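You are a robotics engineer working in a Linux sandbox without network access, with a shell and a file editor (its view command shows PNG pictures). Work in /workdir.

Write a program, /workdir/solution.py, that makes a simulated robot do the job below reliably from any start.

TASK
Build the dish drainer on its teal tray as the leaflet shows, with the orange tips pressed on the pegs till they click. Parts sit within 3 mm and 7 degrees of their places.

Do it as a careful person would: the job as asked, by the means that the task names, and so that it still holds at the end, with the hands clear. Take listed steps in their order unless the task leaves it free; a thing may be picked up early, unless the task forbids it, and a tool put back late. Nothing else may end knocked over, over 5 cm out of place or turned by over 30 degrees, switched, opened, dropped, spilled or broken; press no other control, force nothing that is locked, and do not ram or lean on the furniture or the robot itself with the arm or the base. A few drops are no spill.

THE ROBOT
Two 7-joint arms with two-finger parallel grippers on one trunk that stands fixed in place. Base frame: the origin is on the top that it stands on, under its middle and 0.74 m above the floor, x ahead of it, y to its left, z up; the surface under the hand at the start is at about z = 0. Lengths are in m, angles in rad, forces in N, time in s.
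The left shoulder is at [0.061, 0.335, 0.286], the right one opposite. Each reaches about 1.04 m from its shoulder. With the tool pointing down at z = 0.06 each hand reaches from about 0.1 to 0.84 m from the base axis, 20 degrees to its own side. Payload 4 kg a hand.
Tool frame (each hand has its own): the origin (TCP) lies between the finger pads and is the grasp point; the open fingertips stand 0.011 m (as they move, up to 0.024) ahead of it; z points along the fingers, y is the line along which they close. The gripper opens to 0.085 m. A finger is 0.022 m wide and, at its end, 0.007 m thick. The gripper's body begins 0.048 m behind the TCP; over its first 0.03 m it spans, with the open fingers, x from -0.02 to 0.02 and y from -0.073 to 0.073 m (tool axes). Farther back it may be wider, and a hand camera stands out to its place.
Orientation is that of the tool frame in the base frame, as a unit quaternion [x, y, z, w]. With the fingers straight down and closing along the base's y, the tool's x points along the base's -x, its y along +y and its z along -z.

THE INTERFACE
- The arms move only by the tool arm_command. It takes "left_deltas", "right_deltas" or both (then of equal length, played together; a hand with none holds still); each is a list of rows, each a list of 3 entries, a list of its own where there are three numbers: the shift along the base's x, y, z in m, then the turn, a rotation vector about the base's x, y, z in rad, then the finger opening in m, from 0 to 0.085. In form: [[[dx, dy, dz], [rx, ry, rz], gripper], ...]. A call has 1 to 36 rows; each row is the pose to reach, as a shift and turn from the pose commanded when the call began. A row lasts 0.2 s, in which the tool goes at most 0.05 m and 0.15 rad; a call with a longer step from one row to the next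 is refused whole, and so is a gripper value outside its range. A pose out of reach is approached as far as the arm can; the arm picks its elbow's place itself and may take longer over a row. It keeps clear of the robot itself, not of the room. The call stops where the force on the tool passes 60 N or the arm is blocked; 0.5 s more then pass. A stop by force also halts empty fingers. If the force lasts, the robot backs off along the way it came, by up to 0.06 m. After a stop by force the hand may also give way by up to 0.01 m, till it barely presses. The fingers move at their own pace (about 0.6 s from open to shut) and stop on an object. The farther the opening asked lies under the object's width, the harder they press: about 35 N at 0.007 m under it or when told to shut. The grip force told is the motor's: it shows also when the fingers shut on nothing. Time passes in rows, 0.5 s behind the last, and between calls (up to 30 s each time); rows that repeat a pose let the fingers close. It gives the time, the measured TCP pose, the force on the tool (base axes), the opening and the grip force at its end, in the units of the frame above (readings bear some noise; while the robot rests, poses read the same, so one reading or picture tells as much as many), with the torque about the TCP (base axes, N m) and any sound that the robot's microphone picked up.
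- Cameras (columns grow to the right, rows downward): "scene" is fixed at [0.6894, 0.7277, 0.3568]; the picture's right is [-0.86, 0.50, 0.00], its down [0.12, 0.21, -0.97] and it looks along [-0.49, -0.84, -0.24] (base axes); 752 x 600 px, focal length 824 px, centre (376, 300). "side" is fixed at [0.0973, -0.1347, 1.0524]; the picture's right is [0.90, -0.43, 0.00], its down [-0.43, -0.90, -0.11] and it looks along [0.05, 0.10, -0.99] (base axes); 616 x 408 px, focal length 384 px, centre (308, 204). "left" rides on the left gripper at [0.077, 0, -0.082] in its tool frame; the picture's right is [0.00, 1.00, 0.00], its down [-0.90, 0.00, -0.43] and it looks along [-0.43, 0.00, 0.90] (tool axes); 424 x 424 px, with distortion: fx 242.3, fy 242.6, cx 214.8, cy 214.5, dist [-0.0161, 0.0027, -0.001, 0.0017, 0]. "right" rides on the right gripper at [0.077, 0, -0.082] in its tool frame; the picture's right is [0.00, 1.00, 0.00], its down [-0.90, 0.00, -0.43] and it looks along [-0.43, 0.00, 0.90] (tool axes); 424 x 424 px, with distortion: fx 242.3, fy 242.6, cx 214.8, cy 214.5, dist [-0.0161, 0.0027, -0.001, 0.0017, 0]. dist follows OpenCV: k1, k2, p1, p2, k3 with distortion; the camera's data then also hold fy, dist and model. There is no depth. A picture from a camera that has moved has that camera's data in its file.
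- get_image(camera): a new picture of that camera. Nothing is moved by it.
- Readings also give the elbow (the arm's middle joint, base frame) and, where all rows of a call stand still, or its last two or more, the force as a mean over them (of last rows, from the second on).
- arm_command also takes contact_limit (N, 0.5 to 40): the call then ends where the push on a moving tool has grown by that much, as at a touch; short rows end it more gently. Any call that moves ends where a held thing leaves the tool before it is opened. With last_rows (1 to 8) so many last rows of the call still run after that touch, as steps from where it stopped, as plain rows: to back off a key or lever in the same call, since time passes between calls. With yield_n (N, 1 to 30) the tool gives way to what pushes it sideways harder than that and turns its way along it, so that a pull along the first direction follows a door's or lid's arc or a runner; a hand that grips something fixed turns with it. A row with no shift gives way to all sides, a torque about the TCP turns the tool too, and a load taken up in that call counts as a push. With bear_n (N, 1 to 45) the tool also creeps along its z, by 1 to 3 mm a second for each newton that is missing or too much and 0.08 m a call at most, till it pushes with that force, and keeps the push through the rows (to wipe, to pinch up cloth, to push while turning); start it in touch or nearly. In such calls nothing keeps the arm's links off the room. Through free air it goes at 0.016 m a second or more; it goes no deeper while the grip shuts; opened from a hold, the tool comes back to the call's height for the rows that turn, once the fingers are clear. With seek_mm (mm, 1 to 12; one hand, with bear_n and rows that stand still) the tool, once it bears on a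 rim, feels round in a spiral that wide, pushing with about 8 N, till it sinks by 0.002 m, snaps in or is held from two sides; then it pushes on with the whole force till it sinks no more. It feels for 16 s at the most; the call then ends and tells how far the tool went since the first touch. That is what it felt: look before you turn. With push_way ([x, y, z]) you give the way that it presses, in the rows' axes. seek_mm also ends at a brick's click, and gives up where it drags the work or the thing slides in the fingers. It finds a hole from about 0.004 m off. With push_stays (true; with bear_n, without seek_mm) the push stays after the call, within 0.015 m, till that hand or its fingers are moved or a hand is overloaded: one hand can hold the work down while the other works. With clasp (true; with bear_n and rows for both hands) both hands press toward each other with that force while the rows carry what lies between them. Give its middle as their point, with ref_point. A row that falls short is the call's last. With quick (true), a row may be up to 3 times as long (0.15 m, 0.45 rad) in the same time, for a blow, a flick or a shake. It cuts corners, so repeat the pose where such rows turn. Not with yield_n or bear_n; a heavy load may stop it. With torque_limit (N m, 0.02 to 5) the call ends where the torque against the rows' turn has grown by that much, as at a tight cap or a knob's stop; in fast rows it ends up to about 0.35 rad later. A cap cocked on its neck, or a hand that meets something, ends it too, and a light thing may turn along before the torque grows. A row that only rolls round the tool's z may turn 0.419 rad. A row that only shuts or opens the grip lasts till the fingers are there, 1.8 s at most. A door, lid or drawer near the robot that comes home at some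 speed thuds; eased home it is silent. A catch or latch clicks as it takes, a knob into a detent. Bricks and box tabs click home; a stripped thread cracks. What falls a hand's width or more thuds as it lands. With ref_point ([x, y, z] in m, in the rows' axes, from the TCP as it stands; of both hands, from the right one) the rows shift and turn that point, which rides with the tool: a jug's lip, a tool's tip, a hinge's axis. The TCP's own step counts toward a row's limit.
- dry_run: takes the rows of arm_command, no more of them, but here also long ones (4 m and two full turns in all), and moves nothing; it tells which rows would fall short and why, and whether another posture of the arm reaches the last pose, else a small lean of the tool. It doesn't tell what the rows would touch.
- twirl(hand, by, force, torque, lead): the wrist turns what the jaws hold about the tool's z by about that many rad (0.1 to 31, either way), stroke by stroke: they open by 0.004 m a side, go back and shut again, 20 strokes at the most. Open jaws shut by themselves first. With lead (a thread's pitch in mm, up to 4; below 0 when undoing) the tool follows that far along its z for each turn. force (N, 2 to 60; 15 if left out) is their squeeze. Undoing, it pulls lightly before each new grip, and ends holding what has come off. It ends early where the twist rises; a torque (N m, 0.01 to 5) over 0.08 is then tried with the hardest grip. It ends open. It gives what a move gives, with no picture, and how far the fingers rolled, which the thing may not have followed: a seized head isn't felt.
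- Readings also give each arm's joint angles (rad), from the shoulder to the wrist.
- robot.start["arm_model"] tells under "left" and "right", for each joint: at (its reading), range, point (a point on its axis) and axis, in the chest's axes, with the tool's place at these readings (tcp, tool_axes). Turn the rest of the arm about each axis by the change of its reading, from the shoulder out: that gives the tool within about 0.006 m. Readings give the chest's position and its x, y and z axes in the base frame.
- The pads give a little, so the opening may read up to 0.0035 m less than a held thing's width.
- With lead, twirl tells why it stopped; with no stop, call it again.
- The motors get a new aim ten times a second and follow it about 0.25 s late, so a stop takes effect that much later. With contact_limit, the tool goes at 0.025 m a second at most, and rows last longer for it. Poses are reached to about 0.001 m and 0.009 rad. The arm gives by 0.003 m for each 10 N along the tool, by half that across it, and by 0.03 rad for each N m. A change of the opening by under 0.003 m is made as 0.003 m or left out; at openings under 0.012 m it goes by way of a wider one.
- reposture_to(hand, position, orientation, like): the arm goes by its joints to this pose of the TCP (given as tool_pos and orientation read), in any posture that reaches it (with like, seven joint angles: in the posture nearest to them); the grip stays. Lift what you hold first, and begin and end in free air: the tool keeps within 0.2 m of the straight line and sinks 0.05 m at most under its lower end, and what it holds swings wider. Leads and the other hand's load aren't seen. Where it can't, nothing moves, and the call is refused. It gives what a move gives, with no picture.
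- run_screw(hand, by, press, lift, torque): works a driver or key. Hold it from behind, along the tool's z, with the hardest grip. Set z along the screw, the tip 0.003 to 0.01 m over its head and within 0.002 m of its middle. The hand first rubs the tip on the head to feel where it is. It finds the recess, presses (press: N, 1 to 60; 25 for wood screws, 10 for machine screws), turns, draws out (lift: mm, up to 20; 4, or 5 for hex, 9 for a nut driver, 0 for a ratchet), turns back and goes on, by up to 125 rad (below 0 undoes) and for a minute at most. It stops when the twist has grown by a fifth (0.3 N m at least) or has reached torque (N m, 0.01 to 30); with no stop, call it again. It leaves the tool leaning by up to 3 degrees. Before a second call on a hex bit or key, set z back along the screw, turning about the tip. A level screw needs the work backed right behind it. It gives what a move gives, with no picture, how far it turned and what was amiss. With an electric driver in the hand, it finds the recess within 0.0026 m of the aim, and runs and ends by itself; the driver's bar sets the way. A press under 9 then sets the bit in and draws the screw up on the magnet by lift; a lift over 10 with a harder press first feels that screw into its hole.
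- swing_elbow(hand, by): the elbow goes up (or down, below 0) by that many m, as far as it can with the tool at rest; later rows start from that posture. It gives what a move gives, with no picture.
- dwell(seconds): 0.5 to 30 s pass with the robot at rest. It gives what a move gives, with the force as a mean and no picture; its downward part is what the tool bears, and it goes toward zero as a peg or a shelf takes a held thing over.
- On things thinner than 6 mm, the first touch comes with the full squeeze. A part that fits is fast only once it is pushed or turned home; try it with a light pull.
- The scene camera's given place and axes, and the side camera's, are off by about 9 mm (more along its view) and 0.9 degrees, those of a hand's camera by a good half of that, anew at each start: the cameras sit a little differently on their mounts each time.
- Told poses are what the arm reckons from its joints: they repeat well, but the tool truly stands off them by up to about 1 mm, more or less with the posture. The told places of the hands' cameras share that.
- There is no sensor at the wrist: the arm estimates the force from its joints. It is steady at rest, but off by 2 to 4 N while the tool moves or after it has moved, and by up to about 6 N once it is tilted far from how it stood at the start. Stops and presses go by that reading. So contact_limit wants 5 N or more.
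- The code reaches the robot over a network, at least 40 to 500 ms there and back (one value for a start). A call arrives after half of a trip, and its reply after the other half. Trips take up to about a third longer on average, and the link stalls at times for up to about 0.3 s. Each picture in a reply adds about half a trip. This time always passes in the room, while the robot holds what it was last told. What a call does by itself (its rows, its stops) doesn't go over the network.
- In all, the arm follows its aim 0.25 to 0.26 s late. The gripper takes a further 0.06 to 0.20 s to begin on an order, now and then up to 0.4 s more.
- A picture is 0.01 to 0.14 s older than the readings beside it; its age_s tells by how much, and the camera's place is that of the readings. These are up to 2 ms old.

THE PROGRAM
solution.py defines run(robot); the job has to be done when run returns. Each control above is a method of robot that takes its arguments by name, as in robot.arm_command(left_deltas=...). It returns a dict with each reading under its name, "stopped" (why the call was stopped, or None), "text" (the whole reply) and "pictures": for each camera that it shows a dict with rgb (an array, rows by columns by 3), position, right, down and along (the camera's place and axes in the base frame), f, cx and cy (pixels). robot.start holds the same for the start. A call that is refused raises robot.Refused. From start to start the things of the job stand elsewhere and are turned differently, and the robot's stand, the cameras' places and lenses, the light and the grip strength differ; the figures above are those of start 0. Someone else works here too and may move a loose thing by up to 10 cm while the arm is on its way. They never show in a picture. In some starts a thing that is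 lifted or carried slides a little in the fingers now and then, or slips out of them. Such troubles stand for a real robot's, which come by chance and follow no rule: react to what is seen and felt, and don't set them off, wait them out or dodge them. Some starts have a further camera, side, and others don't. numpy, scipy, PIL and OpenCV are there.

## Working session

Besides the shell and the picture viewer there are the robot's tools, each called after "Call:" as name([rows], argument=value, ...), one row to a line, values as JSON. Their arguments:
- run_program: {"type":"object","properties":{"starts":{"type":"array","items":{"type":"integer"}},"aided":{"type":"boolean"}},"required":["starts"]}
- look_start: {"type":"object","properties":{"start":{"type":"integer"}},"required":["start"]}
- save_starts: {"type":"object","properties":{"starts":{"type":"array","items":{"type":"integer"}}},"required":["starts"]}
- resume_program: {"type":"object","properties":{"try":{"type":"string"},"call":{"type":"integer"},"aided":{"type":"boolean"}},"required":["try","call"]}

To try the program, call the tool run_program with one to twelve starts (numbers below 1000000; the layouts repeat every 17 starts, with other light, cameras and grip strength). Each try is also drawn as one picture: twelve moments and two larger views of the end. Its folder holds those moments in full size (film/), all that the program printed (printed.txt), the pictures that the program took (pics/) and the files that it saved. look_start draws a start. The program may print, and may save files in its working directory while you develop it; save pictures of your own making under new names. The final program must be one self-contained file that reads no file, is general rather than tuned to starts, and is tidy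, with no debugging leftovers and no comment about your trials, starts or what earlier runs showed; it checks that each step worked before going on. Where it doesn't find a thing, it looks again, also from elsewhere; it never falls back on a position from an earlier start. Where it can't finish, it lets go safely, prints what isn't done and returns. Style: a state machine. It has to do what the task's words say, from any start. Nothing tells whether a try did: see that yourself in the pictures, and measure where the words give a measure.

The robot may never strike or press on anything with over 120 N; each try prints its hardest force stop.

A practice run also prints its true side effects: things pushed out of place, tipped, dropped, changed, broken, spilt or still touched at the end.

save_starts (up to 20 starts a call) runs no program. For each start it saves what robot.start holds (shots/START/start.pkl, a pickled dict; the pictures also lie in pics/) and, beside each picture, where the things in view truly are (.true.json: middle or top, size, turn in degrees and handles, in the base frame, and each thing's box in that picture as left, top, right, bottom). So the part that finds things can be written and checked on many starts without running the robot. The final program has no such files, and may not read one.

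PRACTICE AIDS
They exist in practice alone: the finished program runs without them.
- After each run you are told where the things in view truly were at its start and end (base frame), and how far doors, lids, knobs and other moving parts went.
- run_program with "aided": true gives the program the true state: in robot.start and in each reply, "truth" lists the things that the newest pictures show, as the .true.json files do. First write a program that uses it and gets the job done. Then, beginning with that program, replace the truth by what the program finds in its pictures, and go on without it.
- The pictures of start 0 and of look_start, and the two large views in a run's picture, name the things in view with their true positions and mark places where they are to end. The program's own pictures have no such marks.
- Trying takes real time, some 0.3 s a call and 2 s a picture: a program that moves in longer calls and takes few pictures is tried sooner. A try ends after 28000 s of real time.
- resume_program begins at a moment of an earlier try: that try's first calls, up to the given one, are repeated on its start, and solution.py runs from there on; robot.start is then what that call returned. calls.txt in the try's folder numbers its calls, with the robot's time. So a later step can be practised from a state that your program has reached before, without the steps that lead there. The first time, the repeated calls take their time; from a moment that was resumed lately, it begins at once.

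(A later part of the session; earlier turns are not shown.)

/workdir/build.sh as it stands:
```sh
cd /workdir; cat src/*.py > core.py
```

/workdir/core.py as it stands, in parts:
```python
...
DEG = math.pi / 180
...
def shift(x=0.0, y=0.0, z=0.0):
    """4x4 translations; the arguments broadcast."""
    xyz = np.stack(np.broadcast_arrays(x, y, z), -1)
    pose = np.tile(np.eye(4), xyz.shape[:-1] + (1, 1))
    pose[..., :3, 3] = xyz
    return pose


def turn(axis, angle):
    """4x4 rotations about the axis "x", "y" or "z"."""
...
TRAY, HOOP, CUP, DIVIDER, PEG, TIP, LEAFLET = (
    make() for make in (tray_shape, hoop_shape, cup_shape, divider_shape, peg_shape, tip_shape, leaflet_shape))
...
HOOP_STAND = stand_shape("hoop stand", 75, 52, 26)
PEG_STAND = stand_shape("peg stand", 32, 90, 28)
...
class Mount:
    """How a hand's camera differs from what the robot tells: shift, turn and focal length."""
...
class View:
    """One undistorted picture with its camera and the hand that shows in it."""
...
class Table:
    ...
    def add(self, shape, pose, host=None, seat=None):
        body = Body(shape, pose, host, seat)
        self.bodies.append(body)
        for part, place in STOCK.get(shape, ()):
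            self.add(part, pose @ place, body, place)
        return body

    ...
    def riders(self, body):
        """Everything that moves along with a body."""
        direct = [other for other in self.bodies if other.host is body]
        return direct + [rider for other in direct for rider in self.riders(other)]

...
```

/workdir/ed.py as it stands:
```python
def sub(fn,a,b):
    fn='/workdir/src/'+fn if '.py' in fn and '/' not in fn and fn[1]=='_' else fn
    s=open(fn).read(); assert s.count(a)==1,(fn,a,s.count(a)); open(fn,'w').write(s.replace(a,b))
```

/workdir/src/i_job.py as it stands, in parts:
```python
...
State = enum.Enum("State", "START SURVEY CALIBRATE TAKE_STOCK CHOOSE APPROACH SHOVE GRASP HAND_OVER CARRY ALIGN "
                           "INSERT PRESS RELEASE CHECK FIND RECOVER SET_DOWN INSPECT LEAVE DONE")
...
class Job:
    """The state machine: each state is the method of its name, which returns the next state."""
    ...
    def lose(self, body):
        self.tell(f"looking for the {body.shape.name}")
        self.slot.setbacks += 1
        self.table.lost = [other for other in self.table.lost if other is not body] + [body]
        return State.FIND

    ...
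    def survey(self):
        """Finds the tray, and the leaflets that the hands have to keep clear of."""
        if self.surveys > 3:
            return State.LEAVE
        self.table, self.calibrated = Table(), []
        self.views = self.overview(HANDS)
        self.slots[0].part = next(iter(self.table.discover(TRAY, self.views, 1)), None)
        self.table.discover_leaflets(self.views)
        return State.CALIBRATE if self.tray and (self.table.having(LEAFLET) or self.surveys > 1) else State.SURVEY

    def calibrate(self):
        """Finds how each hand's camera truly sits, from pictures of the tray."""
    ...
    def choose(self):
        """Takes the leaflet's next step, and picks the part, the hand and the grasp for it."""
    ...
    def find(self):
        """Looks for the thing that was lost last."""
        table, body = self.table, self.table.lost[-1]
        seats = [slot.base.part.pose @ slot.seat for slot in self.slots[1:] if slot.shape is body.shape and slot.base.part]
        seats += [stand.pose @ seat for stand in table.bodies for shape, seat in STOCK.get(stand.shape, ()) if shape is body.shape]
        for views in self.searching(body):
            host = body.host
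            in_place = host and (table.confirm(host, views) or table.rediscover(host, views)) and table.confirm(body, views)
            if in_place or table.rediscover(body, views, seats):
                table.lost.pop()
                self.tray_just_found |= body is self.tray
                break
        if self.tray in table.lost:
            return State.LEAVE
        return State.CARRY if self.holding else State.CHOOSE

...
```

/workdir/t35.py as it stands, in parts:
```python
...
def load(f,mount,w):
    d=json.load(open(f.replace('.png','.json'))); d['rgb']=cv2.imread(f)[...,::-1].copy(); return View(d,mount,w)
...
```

Call:
resume_program(try="034_start237", call=155)

```text
start 237: the program ran to its end; ended at 553 s after 76 calls; force stops 0; side effects: none; picture: runs/039_start237/film.png
truly, at the start (base frame, m): drainer tray middle [0.221, 0.1, 0.017], turned 55.0 degrees; plate hoop middle [0.301, 0.439, 0.053], turned -91.0 degrees; plate hoop middle [0.3, 0.399, 0.053], turned -91.0 degrees; plate hoop middle [0.299, 0.359, 0.053], turned -91.0 degrees; plate hoop middle [0.298, 0.319, 0.053], turned -91.0 degrees; cup peg middle [0.277, -0.258, 0.061], turned -77.0 degrees; cup peg middle [0.32, -0.248, 0.061], turned -77.0 degrees; cup peg middle [0.363, -0.238, 0.061], turned -77.0 degrees; cutlery cup middle [0.424, -0.044, 0.039], turned 78.0 degrees; cup divider middle [0.408, -0.227, 0.055], turned -77.0 degrees; peg tip middle [0.442, 0.261, 0.009], turned 92.0 degrees; peg tip middle [0.479, 0.308, 0.009], turned -102.0 degrees; peg tip middle [0.372, -0.147, 0.009], turned 80.0 degrees; dish drainer leaflet middle [0.624, 0.103, 0.133], turned -87.0 degrees; peg block middle [0.343, -0.242, 0.014], turned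 -77.0 degrees; tile shard middle [0.455, -0.373, 0.007], turned -38.0 degrees
truly, at the end (base frame, m): drainer tray middle [0.221, 0.1, 0.017], turned 55.0 degrees; plate hoop middle [0.159, 0.012, 0.059], turned -125.0 degrees; plate hoop middle [0.196, 0.064, 0.059], turned -125.0 degrees; plate hoop middle [0.214, 0.09, 0.059], turned -125.0 degrees; plate hoop middle [0.178, 0.038, 0.059], turned -125.0 degrees; cup peg middle [0.277, -0.257, 0.061], turned -77.0 degrees; cup peg middle [0.32, -0.248, 0.061], turned -77.0 degrees; cup peg middle [0.363, -0.238, 0.061], turned -77.0 degrees; cutlery cup middle [0.255, 0.194, 0.053], turned 55.0 degrees; cup divider middle [0.255, 0.194, 0.065], turned -125.0 degrees; peg tip middle [0.442, 0.261, 0.009], turned 92.0 degrees; peg tip middle [0.479, 0.308, 0.009], turned -102.0 degrees; peg tip middle [0.372, -0.147, 0.009], turned 80.0 degrees; hoop block middle [0.299, 0.379, 0.013], turned -91.0 degrees; dish drainer leaflet middle [0.624, 0.103, 0.133], turned -87.0 degrees
divider, start: looking for the divider.
383 FIND -> CHOOSE [0.133 0.352 0.004] None
383 CHOOSE -> APPROACH [0.133 0.352 0.004] ('left', 0, np.float64(61.0), False, False)
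406 APPROACH -> SHOVE [0.133 0.351 0.004] ('left', 0, np.float64(61.0), False, False)
divider, shove: looking for the divider.
422 SHOVE -> FIND [0.159 0.256 0.004] ('left', 0, np.float64(61.0), False, False)
clock: 421.9
left_tool_pos: [0.1496, 0.3212, 0.0267]
left_orientation: [0.787, 0.455, -0.359, 0.213]
left_force: [-2.1, 0.2, -0.8]
left_wrist_torque: [-0.07, -0.08, 0.21]
left_width: 0.0
left_finger_force: 20.6
left_joint angles: [-0.658, 0.93, 0.147, 2.389, -0.471, 0.745, 0.251]
left_elbow: [0.3241, 0.5411, 0.5371]
right_tool_pos: [0.2403, -0.5595, 0.3506]
 [-2.1  0.2 -0.8] [0.15  0.301 0.002]
438 FIND -> CHOOSE [0.155 0.257 0.004] ('left', 0, np.float64(61.0), False, False)
438 CHOOSE -> APPROACH [0.155 0.257 0.004] ('right', 46.6, np.float64(13.1), False, True)
473 APPROACH -> GRASP [0.155 0.259 0.004] ('right', 46.6, np.float64(13.1), False, True)
485 GRASP -> CARRY [0.155 0.258 0.004] ('right', 46.6, np.float64(13.1), False, True)
485 CARRY -> HAND_OVER [0.155 0.258 0.004] ('right', 46.6, np.float64(13.1), False, True)
508 HAND_OVER -> CARRY [0.318 0.013 0.286] ('left', 12, np.float64(1.9), False, False)
523 CARRY -> ALIGN [0.257 0.196 0.185] ('left', 12, np.float64(1.9), False, False)
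divider, align: the part has slid in the fingers.
542 ALIGN -> INSERT [0.256 0.195 0.144] ('left', 12, np.float64(1.9), False, False)
550 INSERT -> PRESS [0.256 0.195 0.144] ('left', 12, np.float64(1.9), False, False)
550 PRESS -> RELEASE [0.256 0.195 0.144] ('left', 12, np.float64(1.9), False, False)
553 RELEASE -> CHECK [0.256 0.195 0.144] ('left', 12, np.float64(1.9), False, False)
553 CHECK -> CHOOSE [0.257 0.194 0.067] ('left', 12, np.float64(1.9), False, False)
```

```bash
cd /workdir; sh build.sh; cp core.py solution.py; cp core.py core_040.py; rm -rf src_040; cp -r src src_040; python -c "import solution"; grep -n -i -E "open\(|pickle|debug|truth|start [0-9]|TODO" solution.py; awk 'length>135 {print NR": "length}' solution.py
```

```text
1199: 137
1727: 140
```

Call:
run_program(starts=[248,249,250,251,252,253,254,255,256,257,258,259])

```text
start 248: the program ran to its end; ended at 596 s after 292 calls; force stops 0; side effects: none; picture: runs/040_start248/film.png
truly, at the start (base frame, m): drainer tray middle [0.217, 0.053, 0.017], turned -109.0 degrees; plate hoop middle [0.243, 0.374, 0.053], turned -86.0 degrees; plate hoop middle [0.246, 0.334, 0.053], turned -86.0 degrees; plate hoop middle [0.249, 0.294, 0.053], turned -86.0 degrees; plate hoop middle [0.252, 0.254, 0.053], turned -86.0 degrees; cup peg middle [0.18, -0.299, 0.061], turned -95.0 degrees; cup peg middle [0.224, -0.302, 0.061], turned -95.0 degrees; cup peg middle [0.268, -0.306, 0.061], turned -95.0 degrees; cutlery cup middle [0.209, -0.185, 0.039], turned 118.0 degrees; cup divider middle [0.314, -0.31, 0.055], turned -95.0 degrees; peg tip middle [0.44, 0.216, 0.009], turned 124.0 degrees; peg tip middle [0.349, 0.317, 0.009], turned 114.0 degrees; peg tip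 middle [0.375, -0.122, 0.009], turned -126.0 degrees; dish drainer leaflet middle [0.51, -0.029, 0.133], turned -88.0 degrees; tile shard middle [0.405, -0.423, 0.007], turned -38.0 degrees; tile shard middle [0.307, -0.423, 0.007], turned -120.0 degrees
truly, at the end (base frame, m): drainer tray middle [0.217, 0.053, 0.017], turned -109.0 degrees; plate hoop middle [0.231, 0.095, 0.059], turned -109.0 degrees; plate hoop middle [0.221, 0.065, 0.059], turned -109.0 degrees; plate hoop middle [0.241, 0.125, 0.059], turned -109.0 degrees; plate hoop middle [0.251, 0.155, 0.059], turned -109.0 degrees; cup peg middle [0.166, 0.033, 0.067], turned 41.0 degrees; cup peg middle [0.147, -0.024, 0.067], turned -19.0 degrees; cup peg middle [0.245, 0.006, 0.067], turned -19.0 degrees; cutlery cup middle [0.211, -0.045, 0.053], turned 71.0 degrees; cup divider middle [0.211, -0.045, 0.065], turned -109.0 degrees; peg tip middle [0.166, 0.032, 0.116], turned 61.0 degrees; peg tip middle [0.147, -0.024, 0.116], turned 32.0 degrees; peg tip middle [0.245, 0.006, 0.116], turned -99.0 degrees; tile shard middle [0.215, -0.519, 0.007], turned -37.0 degrees; tile shard middle [0.307, -0.519, 0.007], turned -94.0 degrees; trivet frame middle [0.28, -0.69, 0.01], turned -90.0 degrees
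The dish drainer is built.

start 249: the program ran to its end; ended at 712 s after 300 calls; force stops 0; side effects: none; picture: runs/040_start249/film.png
truly, at the start (base frame, m): drainer tray middle [0.261, 0.033, 0.017], turned 57.0 degrees; plate hoop middle [0.336, 0.343, 0.053], turned -86.0 degrees; plate hoop middle [0.339, 0.304, 0.053], turned -86.0 degrees; plate hoop middle [0.341, 0.264, 0.053], turned -86.0 degrees; plate hoop middle [0.344, 0.224, 0.053], turned -86.0 degrees; cup peg middle [0.342, -0.23, 0.061], turned -98.0 degrees; cup peg middle [0.386, -0.236, 0.061], turned -98.0 degrees; cup peg middle [0.429, -0.243, 0.061], turned -98.0 degrees; cutlery cup middle [0.131, -0.187, 0.039], turned -29.0 degrees; cup divider middle [0.475, -0.25, 0.055], turned -98.0 degrees; peg tip middle [0.451, -0.124, 0.009], turned -103.0 degrees; peg tip middle [0.431, 0.028, 0.009], turned 64.0 degrees; peg tip middle [0.224, -0.173, 0.009], turned -82.0 degrees; dish drainer leaflet middle [0.586, 0.125, 0.133], turned -95.0 degrees; peg block middle [0.409, -0.24, 0.014], turned -98.0 degrees; tile shard middle [0.455, -0.424, 0.007], turned -38.0 degrees
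truly, at the end (base frame, m): drainer tray middle [0.261, 0.033, 0.017], turned 57.0 degrees; plate hoop middle [0.255, 0.023, 0.059], turned -123.0 degrees; plate hoop middle [0.238, -0.004, 0.059], turned -123.0 degrees; plate hoop middle [0.221, -0.03, 0.059], turned -122.0 degrees; plate hoop middle [0.204, -0.058, 0.059], turned -123.0 degrees; cup peg middle [0.316, 0.041, 0.067], turned -63.0 degrees; cup peg middle [0.348, 0.092, 0.067], turned -123.0 degrees; cup peg middle [0.246, 0.086, 0.067], turned -35.0 degrees; cutlery cup middle [0.292, 0.129, 0.053], turned -123.0 degrees; cup divider middle [0.292, 0.128, 0.065], turned -123.0 degrees; peg tip middle [0.246, 0.086, 0.116], turned -62.0 degrees; peg tip middle [0.348, 0.092, 0.116], turned 77.0 degrees; peg tip middle [0.316, 0.041, 0.116], turned -66.0 degrees; soap pump middle [0.375, 0.755, 0.079], turned -90.0 degrees; tile shard middle [0.265, -0.519, 0.007], turned -37.0 degrees; tile shard middle [0.356, -0.519, 0.007], turned -94.0 degrees
hoop 3, align: the part has slid in the fingers.
The dish drainer is built.

start 250: the program ran to its end; ended at 572 s after 307 calls; force stops 0; side effects: none; picture: runs/040_start250/film.png
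truly, at the start (base frame, m): drainer tray middle [0.338, -0.033, 0.017], turned -90.0 degrees; plate hoop middle [0.271, 0.291, 0.053], turned -95.0 degrees; plate hoop middle [0.268, 0.251, 0.053], turned -95.0 degrees; plate hoop middle [0.264, 0.211, 0.053], turned -95.0 degrees; plate hoop middle [0.261, 0.171, 0.053], turned -95.0 degrees; cup peg middle [0.226, -0.401, 0.061], turned -81.0 degrees; cup peg middle [0.269, -0.394, 0.061], turned -81.0 degrees; cup peg middle [0.313, -0.388, 0.061], turned -81.0 degrees; cutlery cup middle [0.383, -0.262, 0.039], turned -93.0 degrees; cup divider middle [0.358, -0.381, 0.055], turned -81.0 degrees; peg tip middle [0.163, 0.107, 0.009], turned -147.0 degrees; peg tip middle [0.477, -0.022, 0.009], turned -85.0 degrees; peg tip middle [0.276, -0.225, 0.009], turned -133.0 degrees; dish drainer leaflet middle [0.616, -0.073, 0.133], turned -92.0 degrees; tile shard middle [0.455, -0.524, 0.007], turned -38.0 degrees; tile shard middle [0.357, -0.523, 0.007], turned -120.0 degrees
truly, at the end (base frame, m): drainer tray middle [0.338, -0.033, 0.017], turned -90.0 degrees; plate hoop middle [0.338, -0.021, 0.059], turned -90.0 degrees; plate hoop middle [0.338, 0.011, 0.059], turned -90.0 degrees; plate hoop middle [0.338, 0.043, 0.059], turned -90.0 degrees; plate hoop middle [0.338, 0.075, 0.059], turned -90.0 degrees; cup peg middle [0.296, -0.069, 0.067], turned -1.0 degrees; cup peg middle [0.296, -0.129, 0.067], turned -1.0 degrees; cup peg middle [0.38, -0.069, 0.067], turned 0.0 degrees; cutlery cup middle [0.363, -0.128, 0.053], turned -90.0 degrees; cup divider middle [0.363, -0.129, 0.065], turned -90.0 degrees; peg tip middle [0.38, -0.069, 0.116], turned -179.0 degrees; peg tip middle [0.296, -0.129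, 0.116], turned -88.0 degrees; peg tip middle [0.296, -0.069, 0.116], turned -105.0 degrees; tile shard middle [0.27, -0.521, 0.007], turned -94.0 degrees; tile shard middle [0.265, -0.619, 0.007], turned -37.0 degrees; tile shard middle [0.357, -0.523, 0.007], turned -120.0 degrees
The dish drainer is built.

start 251: the program ran to its end; ended at 400 s after 157 calls; force stops 0; side effects: none; picture: runs/040_start251/film.png
truly, at the start (base frame, m): drainer tray middle [0.28, 0.12, 0.017], turned -176.0 degrees; plate hoop middle [0.187, 0.367, 0.053], turned -92.0 degrees; plate hoop middle [0.185, 0.327, 0.053], turned -92.0 degrees; plate hoop middle [0.184, 0.287, 0.053], turned -92.0 degrees; plate hoop middle [0.182, 0.247, 0.053], turned -92.0 degrees; cup peg middle [0.239, -0.17, 0.061], turned -89.0 degrees; cup peg middle [0.283, -0.169, 0.061], turned -89.0 degrees; cup peg middle [0.327, -0.168, 0.061], turned -89.0 degrees; cutlery cup middle [0.198, -0.023, 0.039], turned 110.0 degrees; cup divider middle [0.373, -0.166, 0.055], turned -89.0 degrees; peg tip middle [0.252, 0.444, 0.009], turned -166.0 degrees; peg tip middle [0.421, -0.048, 0.009], turned -160.0 degrees; peg tip middle [0.214, -0.266, 0.009], turned 37.0 degrees; dish drainer leaflet middle [0.574, 0.105, 0.133], turned -91.0 degrees; tile shard middle [0.405, -0.323, 0.007], turned -38.0 degrees; tile shard middle [0.397, -0.416, 0.007], turned -100.0 degrees
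truly, at the end (base frame, m): drainer tray middle [0.28, 0.12, 0.017], turned -176.0 degrees; plate hoop middle [0.356, 0.126, 0.059], turned -176.0 degrees; plate hoop middle [0.294, 0.121, 0.059], turned -176.0 degrees; plate hoop middle [0.324, 0.123, 0.059], turned -176.0 degrees; plate hoop middle [0.388, 0.128, 0.059], turned 4.0 degrees; cup peg middle [0.239, -0.17, 0.061], turned -89.0 degrees; cup peg middle [0.283, -0.169, 0.061], turned -89.0 degrees; cup peg middle [0.327, -0.168, 0.061], turned -89.0 degrees; cutlery cup middle [0.258, 0.155, 0.068], turned 177.0 degrees; cup divider middle [0.373, -0.166, 0.055], turned -89.0 degrees; peg tip middle [0.252, 0.444, 0.009], turned -166.0 degrees; peg tip middle [0.421, -0.048, 0.009], turned -160.0 degrees; peg tip middle [0.214, -0.266, 0.009], turned 37.0 degrees; trivet frame middle [0.28, -0.59, 0.01], turned -90.0 degrees; tile shard middle [0.215, -0.419, 0.007], turned -37.0 degrees; tile shard middle [0.307, -0.419, 0.007], turned -94.0 degrees
cutlery cup, align: looking for the tray.
cutlery cup, find: backing off.
cutlery cup, recover: the part is not in the fingers.
cutlery cup, recover: looking for the cup.
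Not done: cutlery cup, divider, peg 1, peg 2, peg 3, tip 1, tip 2, tip 3.

start 252: the program ran to its end; ended at 672 s after 327 calls; force stops 0; side effects: none; picture: runs/040_start252/film.png
truly, at the start (base frame, m): drainer tray middle [0.25, -0.024, 0.017], turned -3.0 degrees; plate hoop middle [0.277, 0.237, 0.053], turned -108.0 degrees; plate hoop middle [0.264, 0.199, 0.053], turned -108.0 degrees; plate hoop middle [0.252, 0.161, 0.053], turned -108.0 degrees; plate hoop middle [0.239, 0.124, 0.053], turned -108.0 degrees; cup peg middle [0.158, -0.348, 0.061], turned -90.0 degrees; cup peg middle [0.202, -0.348, 0.061], turned -90.0 degrees; cup peg middle [0.246, -0.348, 0.061], turned -90.0 degrees; cutlery cup middle [0.069, -0.449, 0.039], turned -89.0 degrees; cup divider middle [0.292, -0.348, 0.055], turned -90.0 degrees; peg tip middle [0.311, -0.193, 0.009], turned -159.0 degrees; peg tip middle [0.136, -0.228, 0.009], turned -141.0 degrees; peg tip middle [0.396, -0.374, 0.009], turned -92.0 degrees; dish drainer leaflet middle [0.526, -0.049, 0.133], turned -86.0 degrees; tile shard middle [0.397, -0.616, 0.007], turned -100.0 degrees; tile shard middle [0.307, -0.619, 0.007], turned -94.0 degrees
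truly, at the end (base frame, m): drainer tray middle [0.25, -0.024, 0.017], turned -3.0 degrees; plate hoop middle [0.238, -0.024, 0.059], turned 177.0 degrees; plate hoop middle [0.206, -0.021, 0.059], turned 177.0 degrees; plate hoop middle [0.174, -0.02, 0.059], turned 177.0 degrees; plate hoop middle [0.142, -0.019, 0.059], turned 177.0 degrees; cup peg middle [0.284, -0.068, 0.067], turned -93.0 degrees; cup peg middle [0.344, -0.072, 0.067], turned 178.0 degrees; cup peg middle [0.288, 0.015, 0.067], turned 86.0 degrees; cutlery cup middle [0.347, -0.004, 0.053], turned -3.0 degrees; cup divider middle [0.348, -0.004, 0.065], turned -3.0 degrees; peg tip middle [0.344, -0.072, 0.116], turned -144.0 degrees; peg tip middle [0.284, -0.068, 0.116], turned -144.0 degrees; peg tip middle [0.288, 0.015, 0.116], turned -22.0 degrees; soap pump middle [0.325, 0.655, 0.079], turned -90.0 degrees; soap pump middle [0.385, 0.655, 0.079], turned -90.0 degrees; tile shard middle [0.22, -0.521, 0.007], turned -94.0 degrees
cutlery cup, grasp: looking for the cup.
cutlery cup, carry: the part has slid in the fingers.
The dish drainer is built.

start 253: the program ran to its end; ended at 607 s after 313 calls; force stops 0; side effects: none; picture: runs/040_start253/film.png
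truly, at the start (base frame, m): drainer tray middle [0.16, 0.026, 0.017], turned 96.0 degrees; plate hoop middle [0.424, 0.309, 0.053], turned -79.0 degrees; plate hoop middle [0.432, 0.269, 0.053], turned -79.0 degrees; plate hoop middle [0.44, 0.23, 0.053], turned -79.0 degrees; plate hoop middle [0.447, 0.191, 0.053], turned -79.0 degrees; cup peg middle [0.297, -0.187, 0.061], turned -69.0 degrees; cup peg middle [0.338, -0.171, 0.061], turned -69.0 degrees; cup peg middle [0.379, -0.155, 0.061], turned -69.0 degrees; cutlery cup middle [0.419, 0.091, 0.039], turned 84.0 degrees; cup divider middle [0.422, -0.139, 0.055], turned -69.0 degrees; peg tip middle [0.283, 0.146, 0.009], turned 154.0 degrees; peg tip middle [0.588, -0.208, 0.009], turned -139.0 degrees; peg tip middle [0.486, -0.224, 0.009], turned 102.0 degrees; dish drainer leaflet middle [0.626, 0.051, 0.133], turned -92.0 degrees; hoop block middle [0.436, 0.25, 0.013], turned -79.0 degrees; peg block middle [0.36, -0.162, 0.014], turned -69.0 degrees
truly, at the end (base frame, m): drainer tray middle [0.16, 0.026, 0.017], turned 96.0 degrees; plate hoop middle [0.161, 0.014, 0.059], turned -84.0 degrees; plate hoop middle [0.164, -0.018, 0.059], turned -84.0 degrees; plate hoop middle [0.168, -0.05, 0.059], turned -84.0 degrees; plate hoop middle [0.171, -0.082, 0.059], turned -84.0 degrees; cup peg middle [0.198, 0.066, 0.067], turned -27.0 degrees; cup peg middle [0.191, 0.126, 0.067], turned -85.0 degrees; cup peg middle [0.114, 0.057, 0.067], turned -8.0 degrees; cutlery cup middle [0.124, 0.119, 0.053], turned 96.0 degrees; cup divider middle [0.125, 0.118, 0.065], turned -84.0 degrees; peg tip middle [0.191, 0.126, 0.116], turned 131.0 degrees; peg tip middle [0.198, 0.066, 0.116], turned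 -89.0 degrees; peg tip middle [0.114, 0.057, 0.116], turned 169.0 degrees; soap pump middle [0.375, 0.755, 0.079], turned -90.0 degrees; tile shard middle [0.265, -0.519, 0.007], turned -37.0 degrees; tile shard middle [0.357, -0.519, 0.007], turned -94.0 degrees
hoop 2, align: the part has slid in the fingers.
The dish drainer is built.

start 254: the program ran to its end; ended at 576 s after 289 calls; force stops 0; side effects: none; picture: runs/040_start254/film.png
truly, at the start (base frame, m): drainer tray middle [0.221, 0.1, 0.017], turned 55.0 degrees; plate hoop middle [0.301, 0.439, 0.053], turned -91.0 degrees; plate hoop middle [0.3, 0.399, 0.053], turned -91.0 degrees; plate hoop middle [0.299, 0.359, 0.053], turned -91.0 degrees; plate hoop middle [0.298, 0.319, 0.053], turned -91.0 degrees; cup peg middle [0.277, -0.258, 0.061], turned -77.0 degrees; cup peg middle [0.32, -0.248, 0.061], turned -77.0 degrees; cup peg middle [0.363, -0.238, 0.061], turned -77.0 degrees; cutlery cup middle [0.424, -0.044, 0.039], turned 78.0 degrees; cup divider middle [0.408, -0.228, 0.055], turned -77.0 degrees; peg tip middle [0.442, 0.261, 0.009], turned 92.0 degrees; peg tip middle [0.479, 0.308, 0.009], turned -102.0 degrees; peg tip middle [0.372, -0.147, 0.009], turned 80.0 degrees; dish drainer leaflet middle [0.624, 0.103, 0.133], turned -87.0 degrees; peg block middle [0.343, -0.242, 0.014], turned -77.0 degrees; hoop block middle [0.3, 0.379, 0.013], turned -91.0 degrees
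truly, at the end (base frame, m): drainer tray middle [0.221, 0.1, 0.017], turned 55.0 degrees; plate hoop middle [0.159, 0.012, 0.059], turned -125.0 degrees; plate hoop middle [0.214, 0.09, 0.059], turned -125.0 degrees; plate hoop middle [0.195, 0.064, 0.059], turned -125.0 degrees; plate hoop middle [0.178, 0.038, 0.059], turned -125.0 degrees; cup peg middle [0.276, 0.106, 0.067], turned -34.0 degrees; cup peg middle [0.31, 0.155, 0.067], turned 54.0 degrees; cup peg middle [0.207, 0.154, 0.067], turned -36.0 degrees; cutlery cup middle [0.255, 0.194, 0.053], turned 55.0 degrees; cup divider middle [0.255, 0.194, 0.065], turned -125.0 degrees; peg tip middle [0.207, 0.154, 0.116], turned 41.0 degrees; peg tip middle [0.31, 0.155, 0.116], turned -138.0 degrees; peg tip middle [0.276, 0.106, 0.116], turned 92.0 degrees; tile shard middle [0.265, -0.469, 0.007], turned -37.0 degrees; trivet frame middle [0.33, -0.64, 0.01], turned -90.0 degrees; tile shard middle [0.356, -0.469, 0.007], turned -94.0 degrees
The dish drainer is built.

start 255: the program ran to its end; ended at 666 s after 323 calls; force stops 0; side effects: none; picture: runs/040_start255/film.png
truly, at the start (base frame, m): drainer tray middle [0.325, 0.011, 0.017], turned -82.0 degrees; plate hoop middle [0.233, 0.318, 0.053], turned -78.0 degrees; plate hoop middle [0.241, 0.279, 0.053], turned -78.0 degrees; plate hoop middle [0.249, 0.24, 0.053], turned -78.0 degrees; plate hoop middle [0.258, 0.201, 0.053], turned -78.0 degrees; cup peg middle [0.205, -0.311, 0.061], turned -100.0 degrees; cup peg middle [0.248, -0.319, 0.061], turned -100.0 degrees; cup peg middle [0.291, -0.327, 0.061], turned -100.0 degrees; cutlery cup middle [0.463, -0.346, 0.039], turned -152.0 degrees;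 cup divider middle [0.337, -0.335, 0.055], turned -100.0 degrees; peg tip middle [0.417, -0.219, 0.009], turned -153.0 degrees; peg tip middle [0.264, -0.169, 0.009], turned 68.0 degrees; peg tip middle [0.132, -0.019, 0.009], turned -49.0 degrees; dish drainer leaflet middle [0.606, 0.016, 0.133], turned -89.0 degrees; tile shard middle [0.455, -0.473, 0.007], turned -38.0 degrees; tile shard middle [0.447, -0.566, 0.007], turned -100.0 degrees
truly, at the end (base frame, m): drainer tray middle [0.324, 0.011, 0.017], turned -83.0 degrees; plate hoop middle [0.323, 0.023, 0.059], turned -83.0 degrees; plate hoop middle [0.319, 0.055, 0.059], turned -83.0 degrees; plate hoop middle [0.315, 0.086, 0.059], turned -83.0 degrees; plate hoop middle [0.311, 0.118, 0.059], turned -83.0 degrees; cup peg middle [0.288, -0.03, 0.067], turned 34.0 degrees; cup peg middle [0.295, -0.09, 0.067], turned -8.0 degrees; cup peg middle [0.371, -0.019, 0.067], turned 8.0 degrees; cutlery cup middle [0.362, -0.081, 0.053], turned -82.0 degrees; cup divider middle [0.362, -0.081, 0.065], turned -82.0 degrees; peg tip middle [0.371, -0.019, 0.116], turned -128.0 degrees; peg tip middle [0.288, -0.03, 0.116], turned 78.0 degrees; peg tip middle [0.295, -0.09, 0.116], turned -71.0 degrees; soap pump middle [0.375, 0.705, 0.079], turned -90.0 degrees; tile shard middle [0.265, -0.569, 0.007], turned -37.0 degrees; soap pump middle [0.435, 0.705, 0.079], turned -90.0 degrees
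divider, carry: the part has slid in the fingers.
The dish drainer is built.

start 256: the program ran to its end; ended at 592 s after 290 calls; force stops 0; side effects: none; picture: runs/040_start256/film.png
truly, at the start (base frame, m): drainer tray middle [0.286, 0.007, 0.017], turned -88.0 degrees; plate hoop middle [0.23, 0.351, 0.053], turned -75.0 degrees; plate hoop middle [0.24, 0.312, 0.053], turned -75.0 degrees; plate hoop middle [0.25, 0.274, 0.053], turned -75.0 degrees; plate hoop middle [0.261, 0.235, 0.053], turned -75.0 degrees; cup peg middle [0.196, -0.379, 0.061], turned -58.0 degrees; cup peg middle [0.234, -0.356, 0.061], turned -58.0 degrees; cup peg middle [0.271, -0.332, 0.061], turned -58.0 degrees; cutlery cup middle [0.129, -0.196, 0.039], turned -94.0 degrees; cup divider middle [0.31, -0.308, 0.055], turned -58.0 degrees; peg tip middle [0.159, 0.047, 0.009], turned 168.0 degrees; peg tip middle [0.499, 0.188, 0.009], turned -25.0 degrees; peg tip middle [0.122, 0.167, 0.009], turned 98.0 degrees; dish drainer leaflet middle [0.554, -0.062, 0.133], turned -88.0 degrees; hoop block middle [0.245, 0.293, 0.013], turned -75.0 degrees; peg block middle [0.254, -0.343, 0.014], turned -58.0 degrees
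truly, at the end (base frame, m): drainer tray middle [0.286, 0.007, 0.017], turned -88.0 degrees; plate hoop middle [0.285, 0.019, 0.059], turned -88.0 degrees; plate hoop middle [0.284, 0.051, 0.059], turned -88.0 degrees; plate hoop middle [0.283, 0.084, 0.059], turned -88.0 degrees; plate hoop middle [0.282, 0.115, 0.059], turned -88.0 degrees; cup peg middle [0.245, -0.03, 0.067], turned 107.0 degrees; cup peg middle [0.247, -0.09, 0.067], turned 35.0 degrees; cup peg middle [0.329, -0.027, 0.067], turned 2.0 degrees; cutlery cup middle [0.315, -0.088, 0.053], turned -87.0 degrees; cup divider middle [0.315, -0.087, 0.065], turned -87.0 degrees; peg tip middle [0.329, -0.027, 0.116], turned 141.0 degrees; peg tip middle [0.247, -0.09, 0.116], turned -78.0 degrees; peg tip middle [0.245, -0.03, 0.116], turned 101.0 degrees; tile shard middle [0.215, -0.569, 0.007], turned -37.0 degrees; tile shard middle [0.307, -0.569, 0.007], turned -94.0 degrees; tile shard middle [0.22, -0.471, 0.007], turned -94.0 degrees
The dish drainer is built.

start 257: the program ran to its end; ended at 567 s after 294 calls; force stops 0; side effects: none; picture: runs/040_start257/film.png
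truly, at the start (base frame, m): drainer tray middle [0.234, 0.091, 0.017], turned -111.0 degrees; plate hoop middle [0.28, 0.423, 0.053], turned -61.0 degrees; plate hoop middle [0.299, 0.388, 0.053], turned -61.0 degrees; plate hoop middle [0.318, 0.353, 0.053], turned -61.0 degrees; plate hoop middle [0.338, 0.318, 0.053], turned -61.0 degrees; cup peg middle [0.167, -0.215, 0.061], turned -95.0 degrees; cup peg middle [0.211, -0.218, 0.061], turned -95.0 degrees; cup peg middle [0.255, -0.222, 0.061], turned -95.0 degrees; cutlery cup middle [0.243, -0.116, 0.039], turned -92.0 degrees; cup divider middle [0.301, -0.226, 0.055], turned -95.0 degrees; peg tip middle [0.197, 0.3, 0.009], turned 83.0 degrees; peg tip middle [0.376, -0.161, 0.009], turned -100.0 degrees; peg tip middle [0.435, 0.217, 0.009], turned 28.0 degrees; dish drainer leaflet middle [0.568, 0.118, 0.133], turned -88.0 degrees; hoop block middle [0.309, 0.371, 0.013], turned -61.0 degrees; peg block middle [0.235, -0.22, 0.014], turned -95.0 degrees
truly, at the end (base frame, m): drainer tray middle [0.234, 0.091, 0.017], turned -111.0 degrees; plate hoop middle [0.238, 0.102, 0.059], turned -110.0 degrees; plate hoop middle [0.249, 0.132, 0.059], turned -111.0 degrees; plate hoop middle [0.272, 0.192, 0.059], turned -111.0 degrees; plate hoop middle [0.261, 0.162, 0.059], turned -111.0 degrees; cup peg middle [0.182, 0.072, 0.067], turned 9.0 degrees; cup peg middle [0.161, 0.016, 0.067], turned 39.0 degrees; cup peg middle [0.26, 0.042, 0.067], turned -21.0 degrees; cutlery cup middle [0.224, -0.007, 0.053], turned -111.0 degrees; cup divider middle [0.224, -0.008, 0.065], turned -111.0 degrees; peg tip middle [0.182, 0.072, 0.116], turned 65.0 degrees; peg tip middle [0.26, 0.042, 0.116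], turned -75.0 degrees; peg tip middle [0.161, 0.016, 0.116], turned -32.0 degrees; trivet frame middle [0.28, -0.64, 0.01], turned -90.0 degrees; tile shard middle [0.215, -0.469, 0.007], turned -37.0 degrees; tile shard middle [0.307, -0.469, 0.007], turned -94.0 degrees
The dish drainer is built.

start 258: the program ran to its end; ended at 674 s after 309 calls; force stops 0; side effects: none; picture: runs/040_start258/film.png
truly, at the start (base frame, m): drainer tray middle [0.323, -0.004, 0.017], turned -88.0 degrees; plate hoop middle [0.33, 0.331, 0.053], turned -60.0 degrees; plate hoop middle [0.35, 0.296, 0.053], turned -60.0 degrees; plate hoop middle [0.37, 0.262, 0.053], turned -60.0 degrees; plate hoop middle [0.39, 0.227, 0.053], turned -60.0 degrees; cup peg middle [0.18, -0.328, 0.061], turned -92.0 degrees; cup peg middle [0.224, -0.33, 0.061], turned -92.0 degrees; cup peg middle [0.268, -0.331, 0.061], turned -92.0 degrees; cutlery cup middle [0.166, -0.002, 0.039], turned -147.0 degrees; cup divider middle [0.314, -0.333, 0.055], turned -92.0 degrees; peg tip middle [0.435, -0.207, 0.009], turned -11.0 degrees; peg tip middle [0.429, 0.073, 0.009], turned -36.0 degrees; peg tip middle [0.157, -0.092, 0.009], turned 49.0 degrees; tile shard middle [0.455, -0.473, 0.007], turned -38.0 degrees; dish drainer leaflet middle [0.575, -0.016, 0.133], turned -90.0 degrees; tile shard middle [0.357, -0.473, 0.007], turned -120.0 degrees
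truly, at the end (base frame, m): drainer tray middle [0.323, -0.004, 0.017], turned -88.0 degrees; plate hoop middle [0.323, 0.008, 0.059], turned -88.0 degrees; plate hoop middle [0.322, 0.04, 0.059], turned -88.0 degrees; plate hoop middle [0.321, 0.072, 0.059], turned -88.0 degrees; plate hoop middle [0.32, 0.104, 0.059], turned -88.0 degrees; cup peg middle [0.282, -0.041, 0.067], turned 77.0 degrees; cup peg middle [0.284, -0.101, 0.067], turned 16.0 degrees; cup peg middle [0.366, -0.039, 0.067], turned 2.0 degrees; cutlery cup middle [0.352, -0.099, 0.053], turned -88.0 degrees; cup divider middle [0.352, -0.098, 0.065], turned -88.0 degrees; peg tip middle [0.282, -0.041, 0.116], turned 19.0 degrees; peg tip middle [0.366, -0.039, 0.116], turned -44.0 degrees; peg tip middle [0.284, -0.101, 0.116], turned 64.0 degrees; soap pump middle [0.375, 0.705, 0.079], turned -90.0 degrees; tile shard middle [0.265, -0.569, 0.007], turned -37.0 degrees; soap pump middle [0.435, 0.705, 0.079], turned -90.0 degrees
The dish drainer is built.

start 259: the program ran to its end; ended at 757 s after 361 calls; force stops 0; side effects: none; picture: runs/040_start259/film.png
truly, at the start (base frame, m): drainer tray middle [0.285, -0.026, 0.017], turned 81.0 degrees; plate hoop middle [0.365, 0.373, 0.053], turned -127.0 degrees; plate hoop middle [0.341, 0.341, 0.053], turned -127.0 degrees; plate hoop middle [0.317, 0.309, 0.053], turned -127.0 degrees; plate hoop middle [0.293, 0.277, 0.053], turned -127.0 degrees; cup peg middle [0.231, -0.297, 0.061], turned -90.0 degrees; cup peg middle [0.275, -0.297, 0.061], turned -90.0 degrees; cup peg middle [0.319, -0.297, 0.061], turned -90.0 degrees; cutlery cup middle [0.137, 0.125, 0.039], turned 26.0 degrees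; cup divider middle [0.365, -0.297, 0.055], turned -90.0 degrees; peg tip middle [0.145, 0.205, 0.009], turned 141.0 degrees; peg tip middle [0.155, -0.202, 0.009], turned -54.0 degrees; peg tip middle [0.4, -0.216, 0.009], turned 43.0 degrees; dish drainer leaflet middle [0.547, -0.024, 0.133], turned -85.0 degrees; trivet frame middle [0.28, -0.69, 0.01], turned -90.0 degrees; tile shard middle [0.215, -0.519, 0.007], turned -37.0 degrees
truly, at the end (base frame, m): drainer tray middle [0.285, -0.026, 0.017], turned 81.0 degrees; plate hoop middle [0.269, -0.133, 0.059], turned 81.0 degrees; plate hoop middle [0.274, -0.102, 0.059], turned 81.0 degrees; plate hoop middle [0.279, -0.07, 0.059], turned 81.0 degrees; plate hoop middle [0.283, -0.038, 0.059], turned -99.0 degrees; cup peg middle [0.333, 0.003, 0.067], turned -112.0 degrees; cup peg middle [0.342, 0.062, 0.067], turned -98.0 degrees; cup peg middle [0.249, 0.015, 0.067], turned -23.0 degrees; cutlery cup middle [0.275, 0.072, 0.053], turned 81.0 degrees; cup divider middle [0.275, 0.072, 0.065], turned -99.0 degrees; peg tip middle [0.333, 0.003, 0.116], turned 103.0 degrees; peg tip middle [0.342, 0.062, 0.116], turned 28.0 degrees; peg tip middle [0.249, 0.015, 0.116], turned 79.0 degrees; tile shard middle [0.215, -0.519, 0.007], turned -37.0 degrees; tile shard middle [0.306, -0.519, 0.007], turned -94.0 degrees; trivet frame middle [0.28, -0.69, 0.01], turned -90.0 degrees
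peg 1, approach: looking for the peg.
peg 3, align: looking for the tray.
The dish drainer is built.
```

```bash
cd /workdir; tail -32 runs/040_start251/calls.txt | awk '{printf "%s %s %s | ", $1,$2,$4}'; python - <<'E'
import glob, cv2, numpy as np
fs=sorted(f for f in glob.glob('runs/040_start251/pics/*.png') if 'left' in f or 'right' in f)
sel=fs[-12:]
ims=[cv2.putText(cv2.imread(f),f.split('/')[-1][:-4],(5,25),0,0.8,(0,0,255),2) for f in sel]
cv2.imwrite('v/e251.png', np.vstack([np.hstack(ims[i:i+4]) for i in (0,4,8)]))
E
```

```text
126 311.8 arm_command | 127 313.5 arm_command | 128 317.8 arm_command | 129 318.1 get_image | 130 323.6 arm_command | 131 323.9 get_image | 132 329.6 arm_command | 133 330.9 arm_command | 134 331.2 get_image | 135 331.8 get_image | 136 334.9 arm_command | 137 337.1 swing_elbow | 138 338.4 arm_command | 139 343.5 arm_command | 140 344.8 arm_command | 141 346.2 reposture_to | 142 350.3 arm_command | 143 350.7 get_image | 144 354.4 arm_command | 145 356.0 arm_command | 146 357.3 arm_command | 147 358.6 arm_command | 148 363.3 arm_command | 149 363.7 get_image | 150 368.2 arm_command | 151 368.6 get_image | 152 373.4 arm_command | 153 373.8 get_image | 154 378.1 arm_command | 155 378.5 get_image | 156 396.8 arm_command | 157 400.0 reposture_to | 
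```

View /workdir/v/e251.png

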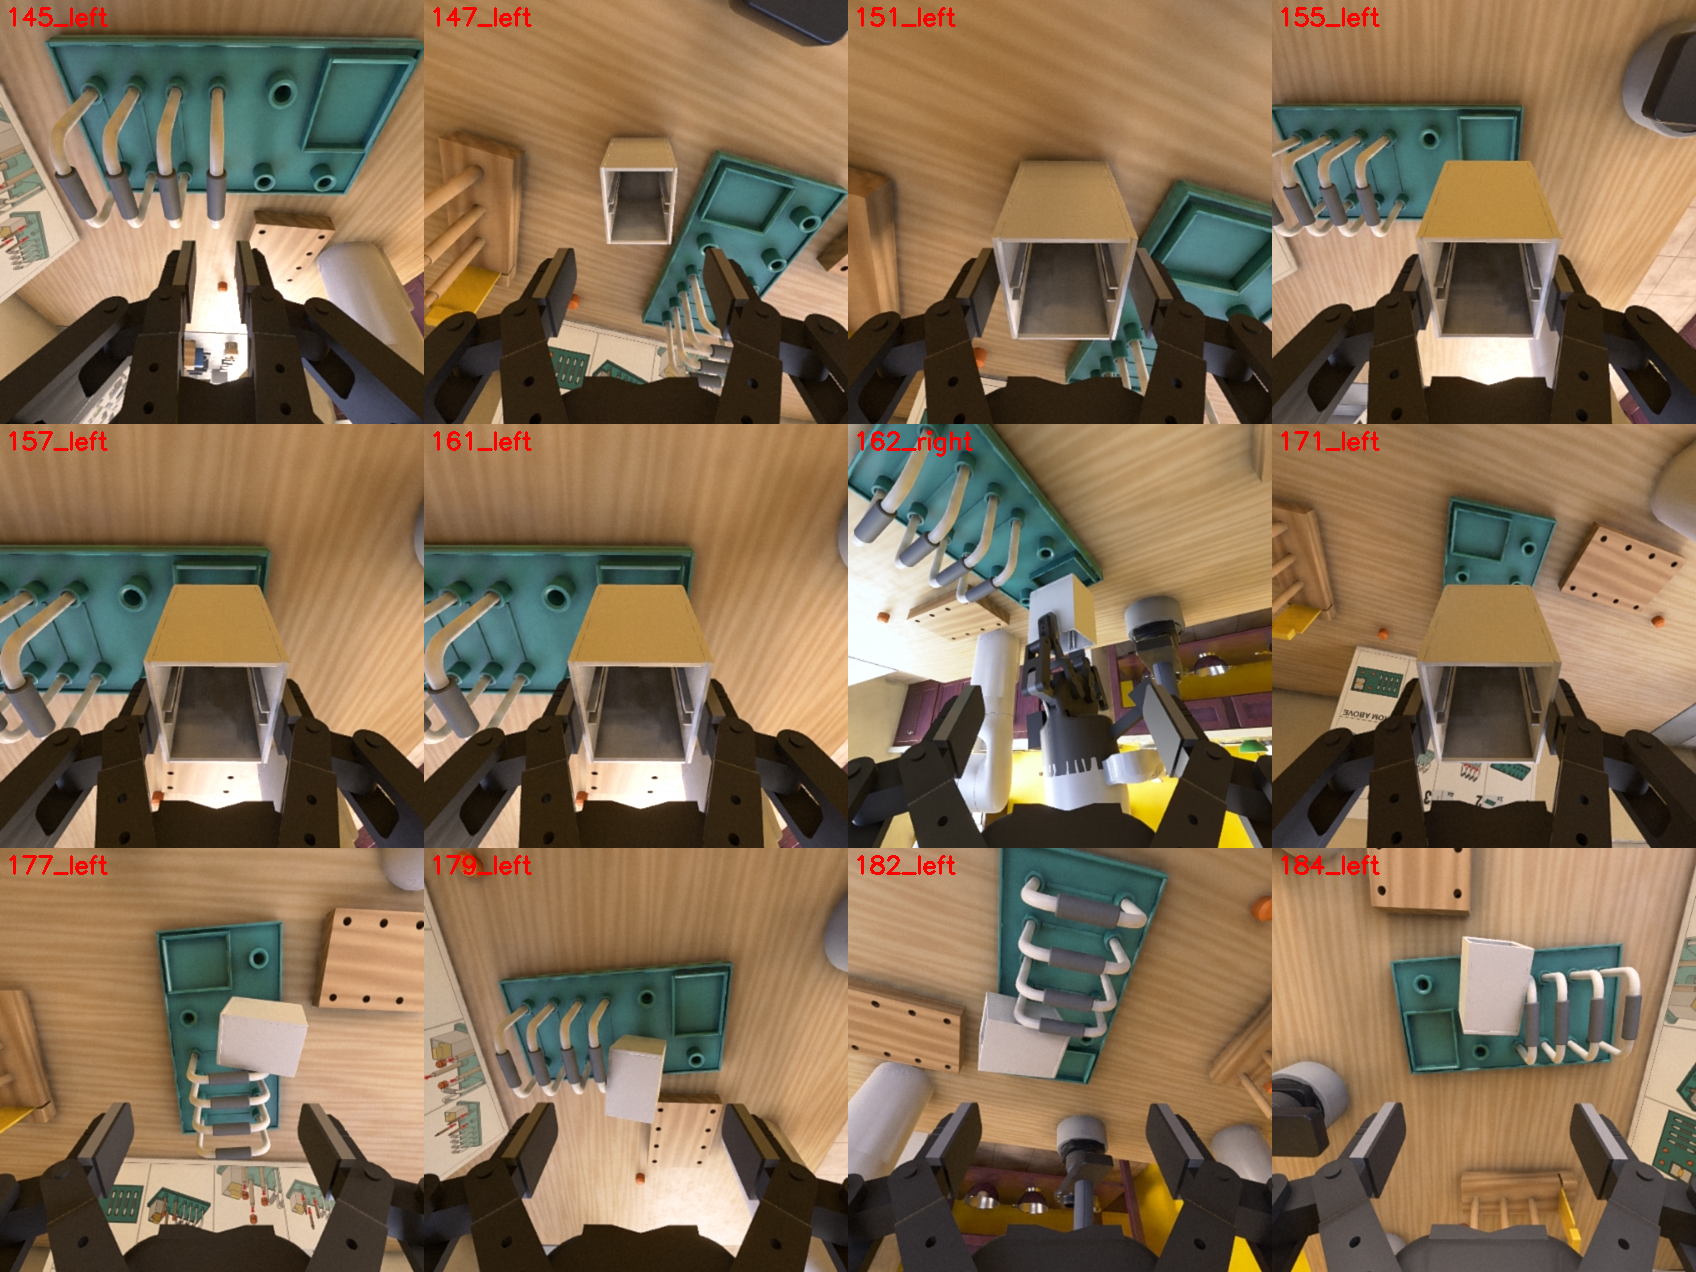

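```bash
cd /workdir; python - <<'E'
from ed import sub
sub('src/i_job.py','''        """Looks for the thing that was lost last."""
        table, body = self.table, self.table.lost[-1]
''','''        """Looks for the thing that was lost last, but first for the tray if that is lost too."""
        table, latest = self.table, self.table.lost[-1]
        body = self.tray if self.tray in table.lost else latest
''')
sub('src/i_job.py','table.lost.pop()','table.lost.remove(body)')
sub('src/i_job.py','''            return State.LEAVE
        return State.CARRY if self.holding else State.CHOOSE
''','''            return State.LEAVE
        if body is not latest:
            return State.FIND
        return State.CARRY if self.holding else State.CHOOSE
''')
E
sh build.sh; diff core_040.py core.py; cat > t42.py <<'E'
import glob, json, sys, time, types, numpy as np, cv2
from core import *
np.set_printoptions(precision=3, suppress=True)
fs=sorted(glob.glob('runs/040_start251/pics/*.png'))
def V(f,m,w=0.085):
    d=json.load(open(f[:-4]+'.json')); d['rgb']=cv2.imread(f)[...,::-1].copy(); return View(d,m,w)
m=Mount(); pose=shift(0.28,0.12)@turn("z",-176*DEG)
r=calibrate(TRAY,pose,[V(f,m) for f in [f for f in fs[4:20] if 'left' in f][3:8]]); print(r.quality)
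job=Job(types.SimpleNamespace(start={})); T=job.table; sl=job.slots
tray=sl[0].part=T.add(TRAY,r.pose)
for s in sl[1:5]: s.part=T.add(s.shape,tray.pose@s.seat,tray,s.seat)
hs=T.add(HOOP_STAND,shift(0.185,0.307)@turn("z",-92*DEG))
for b in T.riders(hs): T.bodies.remove(b)
T.add(PEG_STAND,shift(0.307,-0.168)@turn("z",-89*DEG)); T.add(LEAFLET,shift(0.574,0.105)@turn("z",-91*DEG))
cup=T.add(CUP,shift(0.25,0.15,0.2)); job.slot=sl[5]; job.out=['left']
views=[V(f,m) for f in [f for f in fs if 'left' in f][-4:]]
job.searching=lambda body: iter([views])
job.lose(tray); job.lose(cup); t=time.time()
print(job.find(), tray.pose[:3,3], len(T.lost), time.time()-t)
print(job.find(), cup.middle, cup.pose[:3,2], len(T.lost), time.time()-t)
print(job.choose(), job.plan and (job.plan.hand, job.plan.cost, job.plan.aside, bool(job.plan.onward), job.plan.grip.width), time.time()-t)
E
timeout 100 python t42.py; cp core.py solution.py; cp core.py core_041.py; python -c "import solution"
```

```text
2146,2147c2146,2148
<         """Looks for the thing that was lost last."""
<         table, body = self.table, self.table.lost[-1]
---
>         """Looks for the thing that was lost last, but first for the tray if that is lost too."""
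>         table, latest = self.table, self.table.lost[-1]
>         body = self.tray if self.tray in table.lost else latest
2154c2155
<                 table.lost.pop()
---
>                 table.lost.remove(body)
2158a2160,2161
>         if body is not latest:
>             return State.FIND
0.8585876274009586
cutlery cup, start: looking for the tray.
cutlery cup, start: looking for the cup.
State.FIND [0.28  0.121 0.   ] 1 4.197049617767334
State.CHOOSE [0.258 0.156 0.069] [0.102 0.973 0.207] 0 20.863731622695923
cutlery cup, start: looking for the cup.
State.FIND None 23.534347772598267
```

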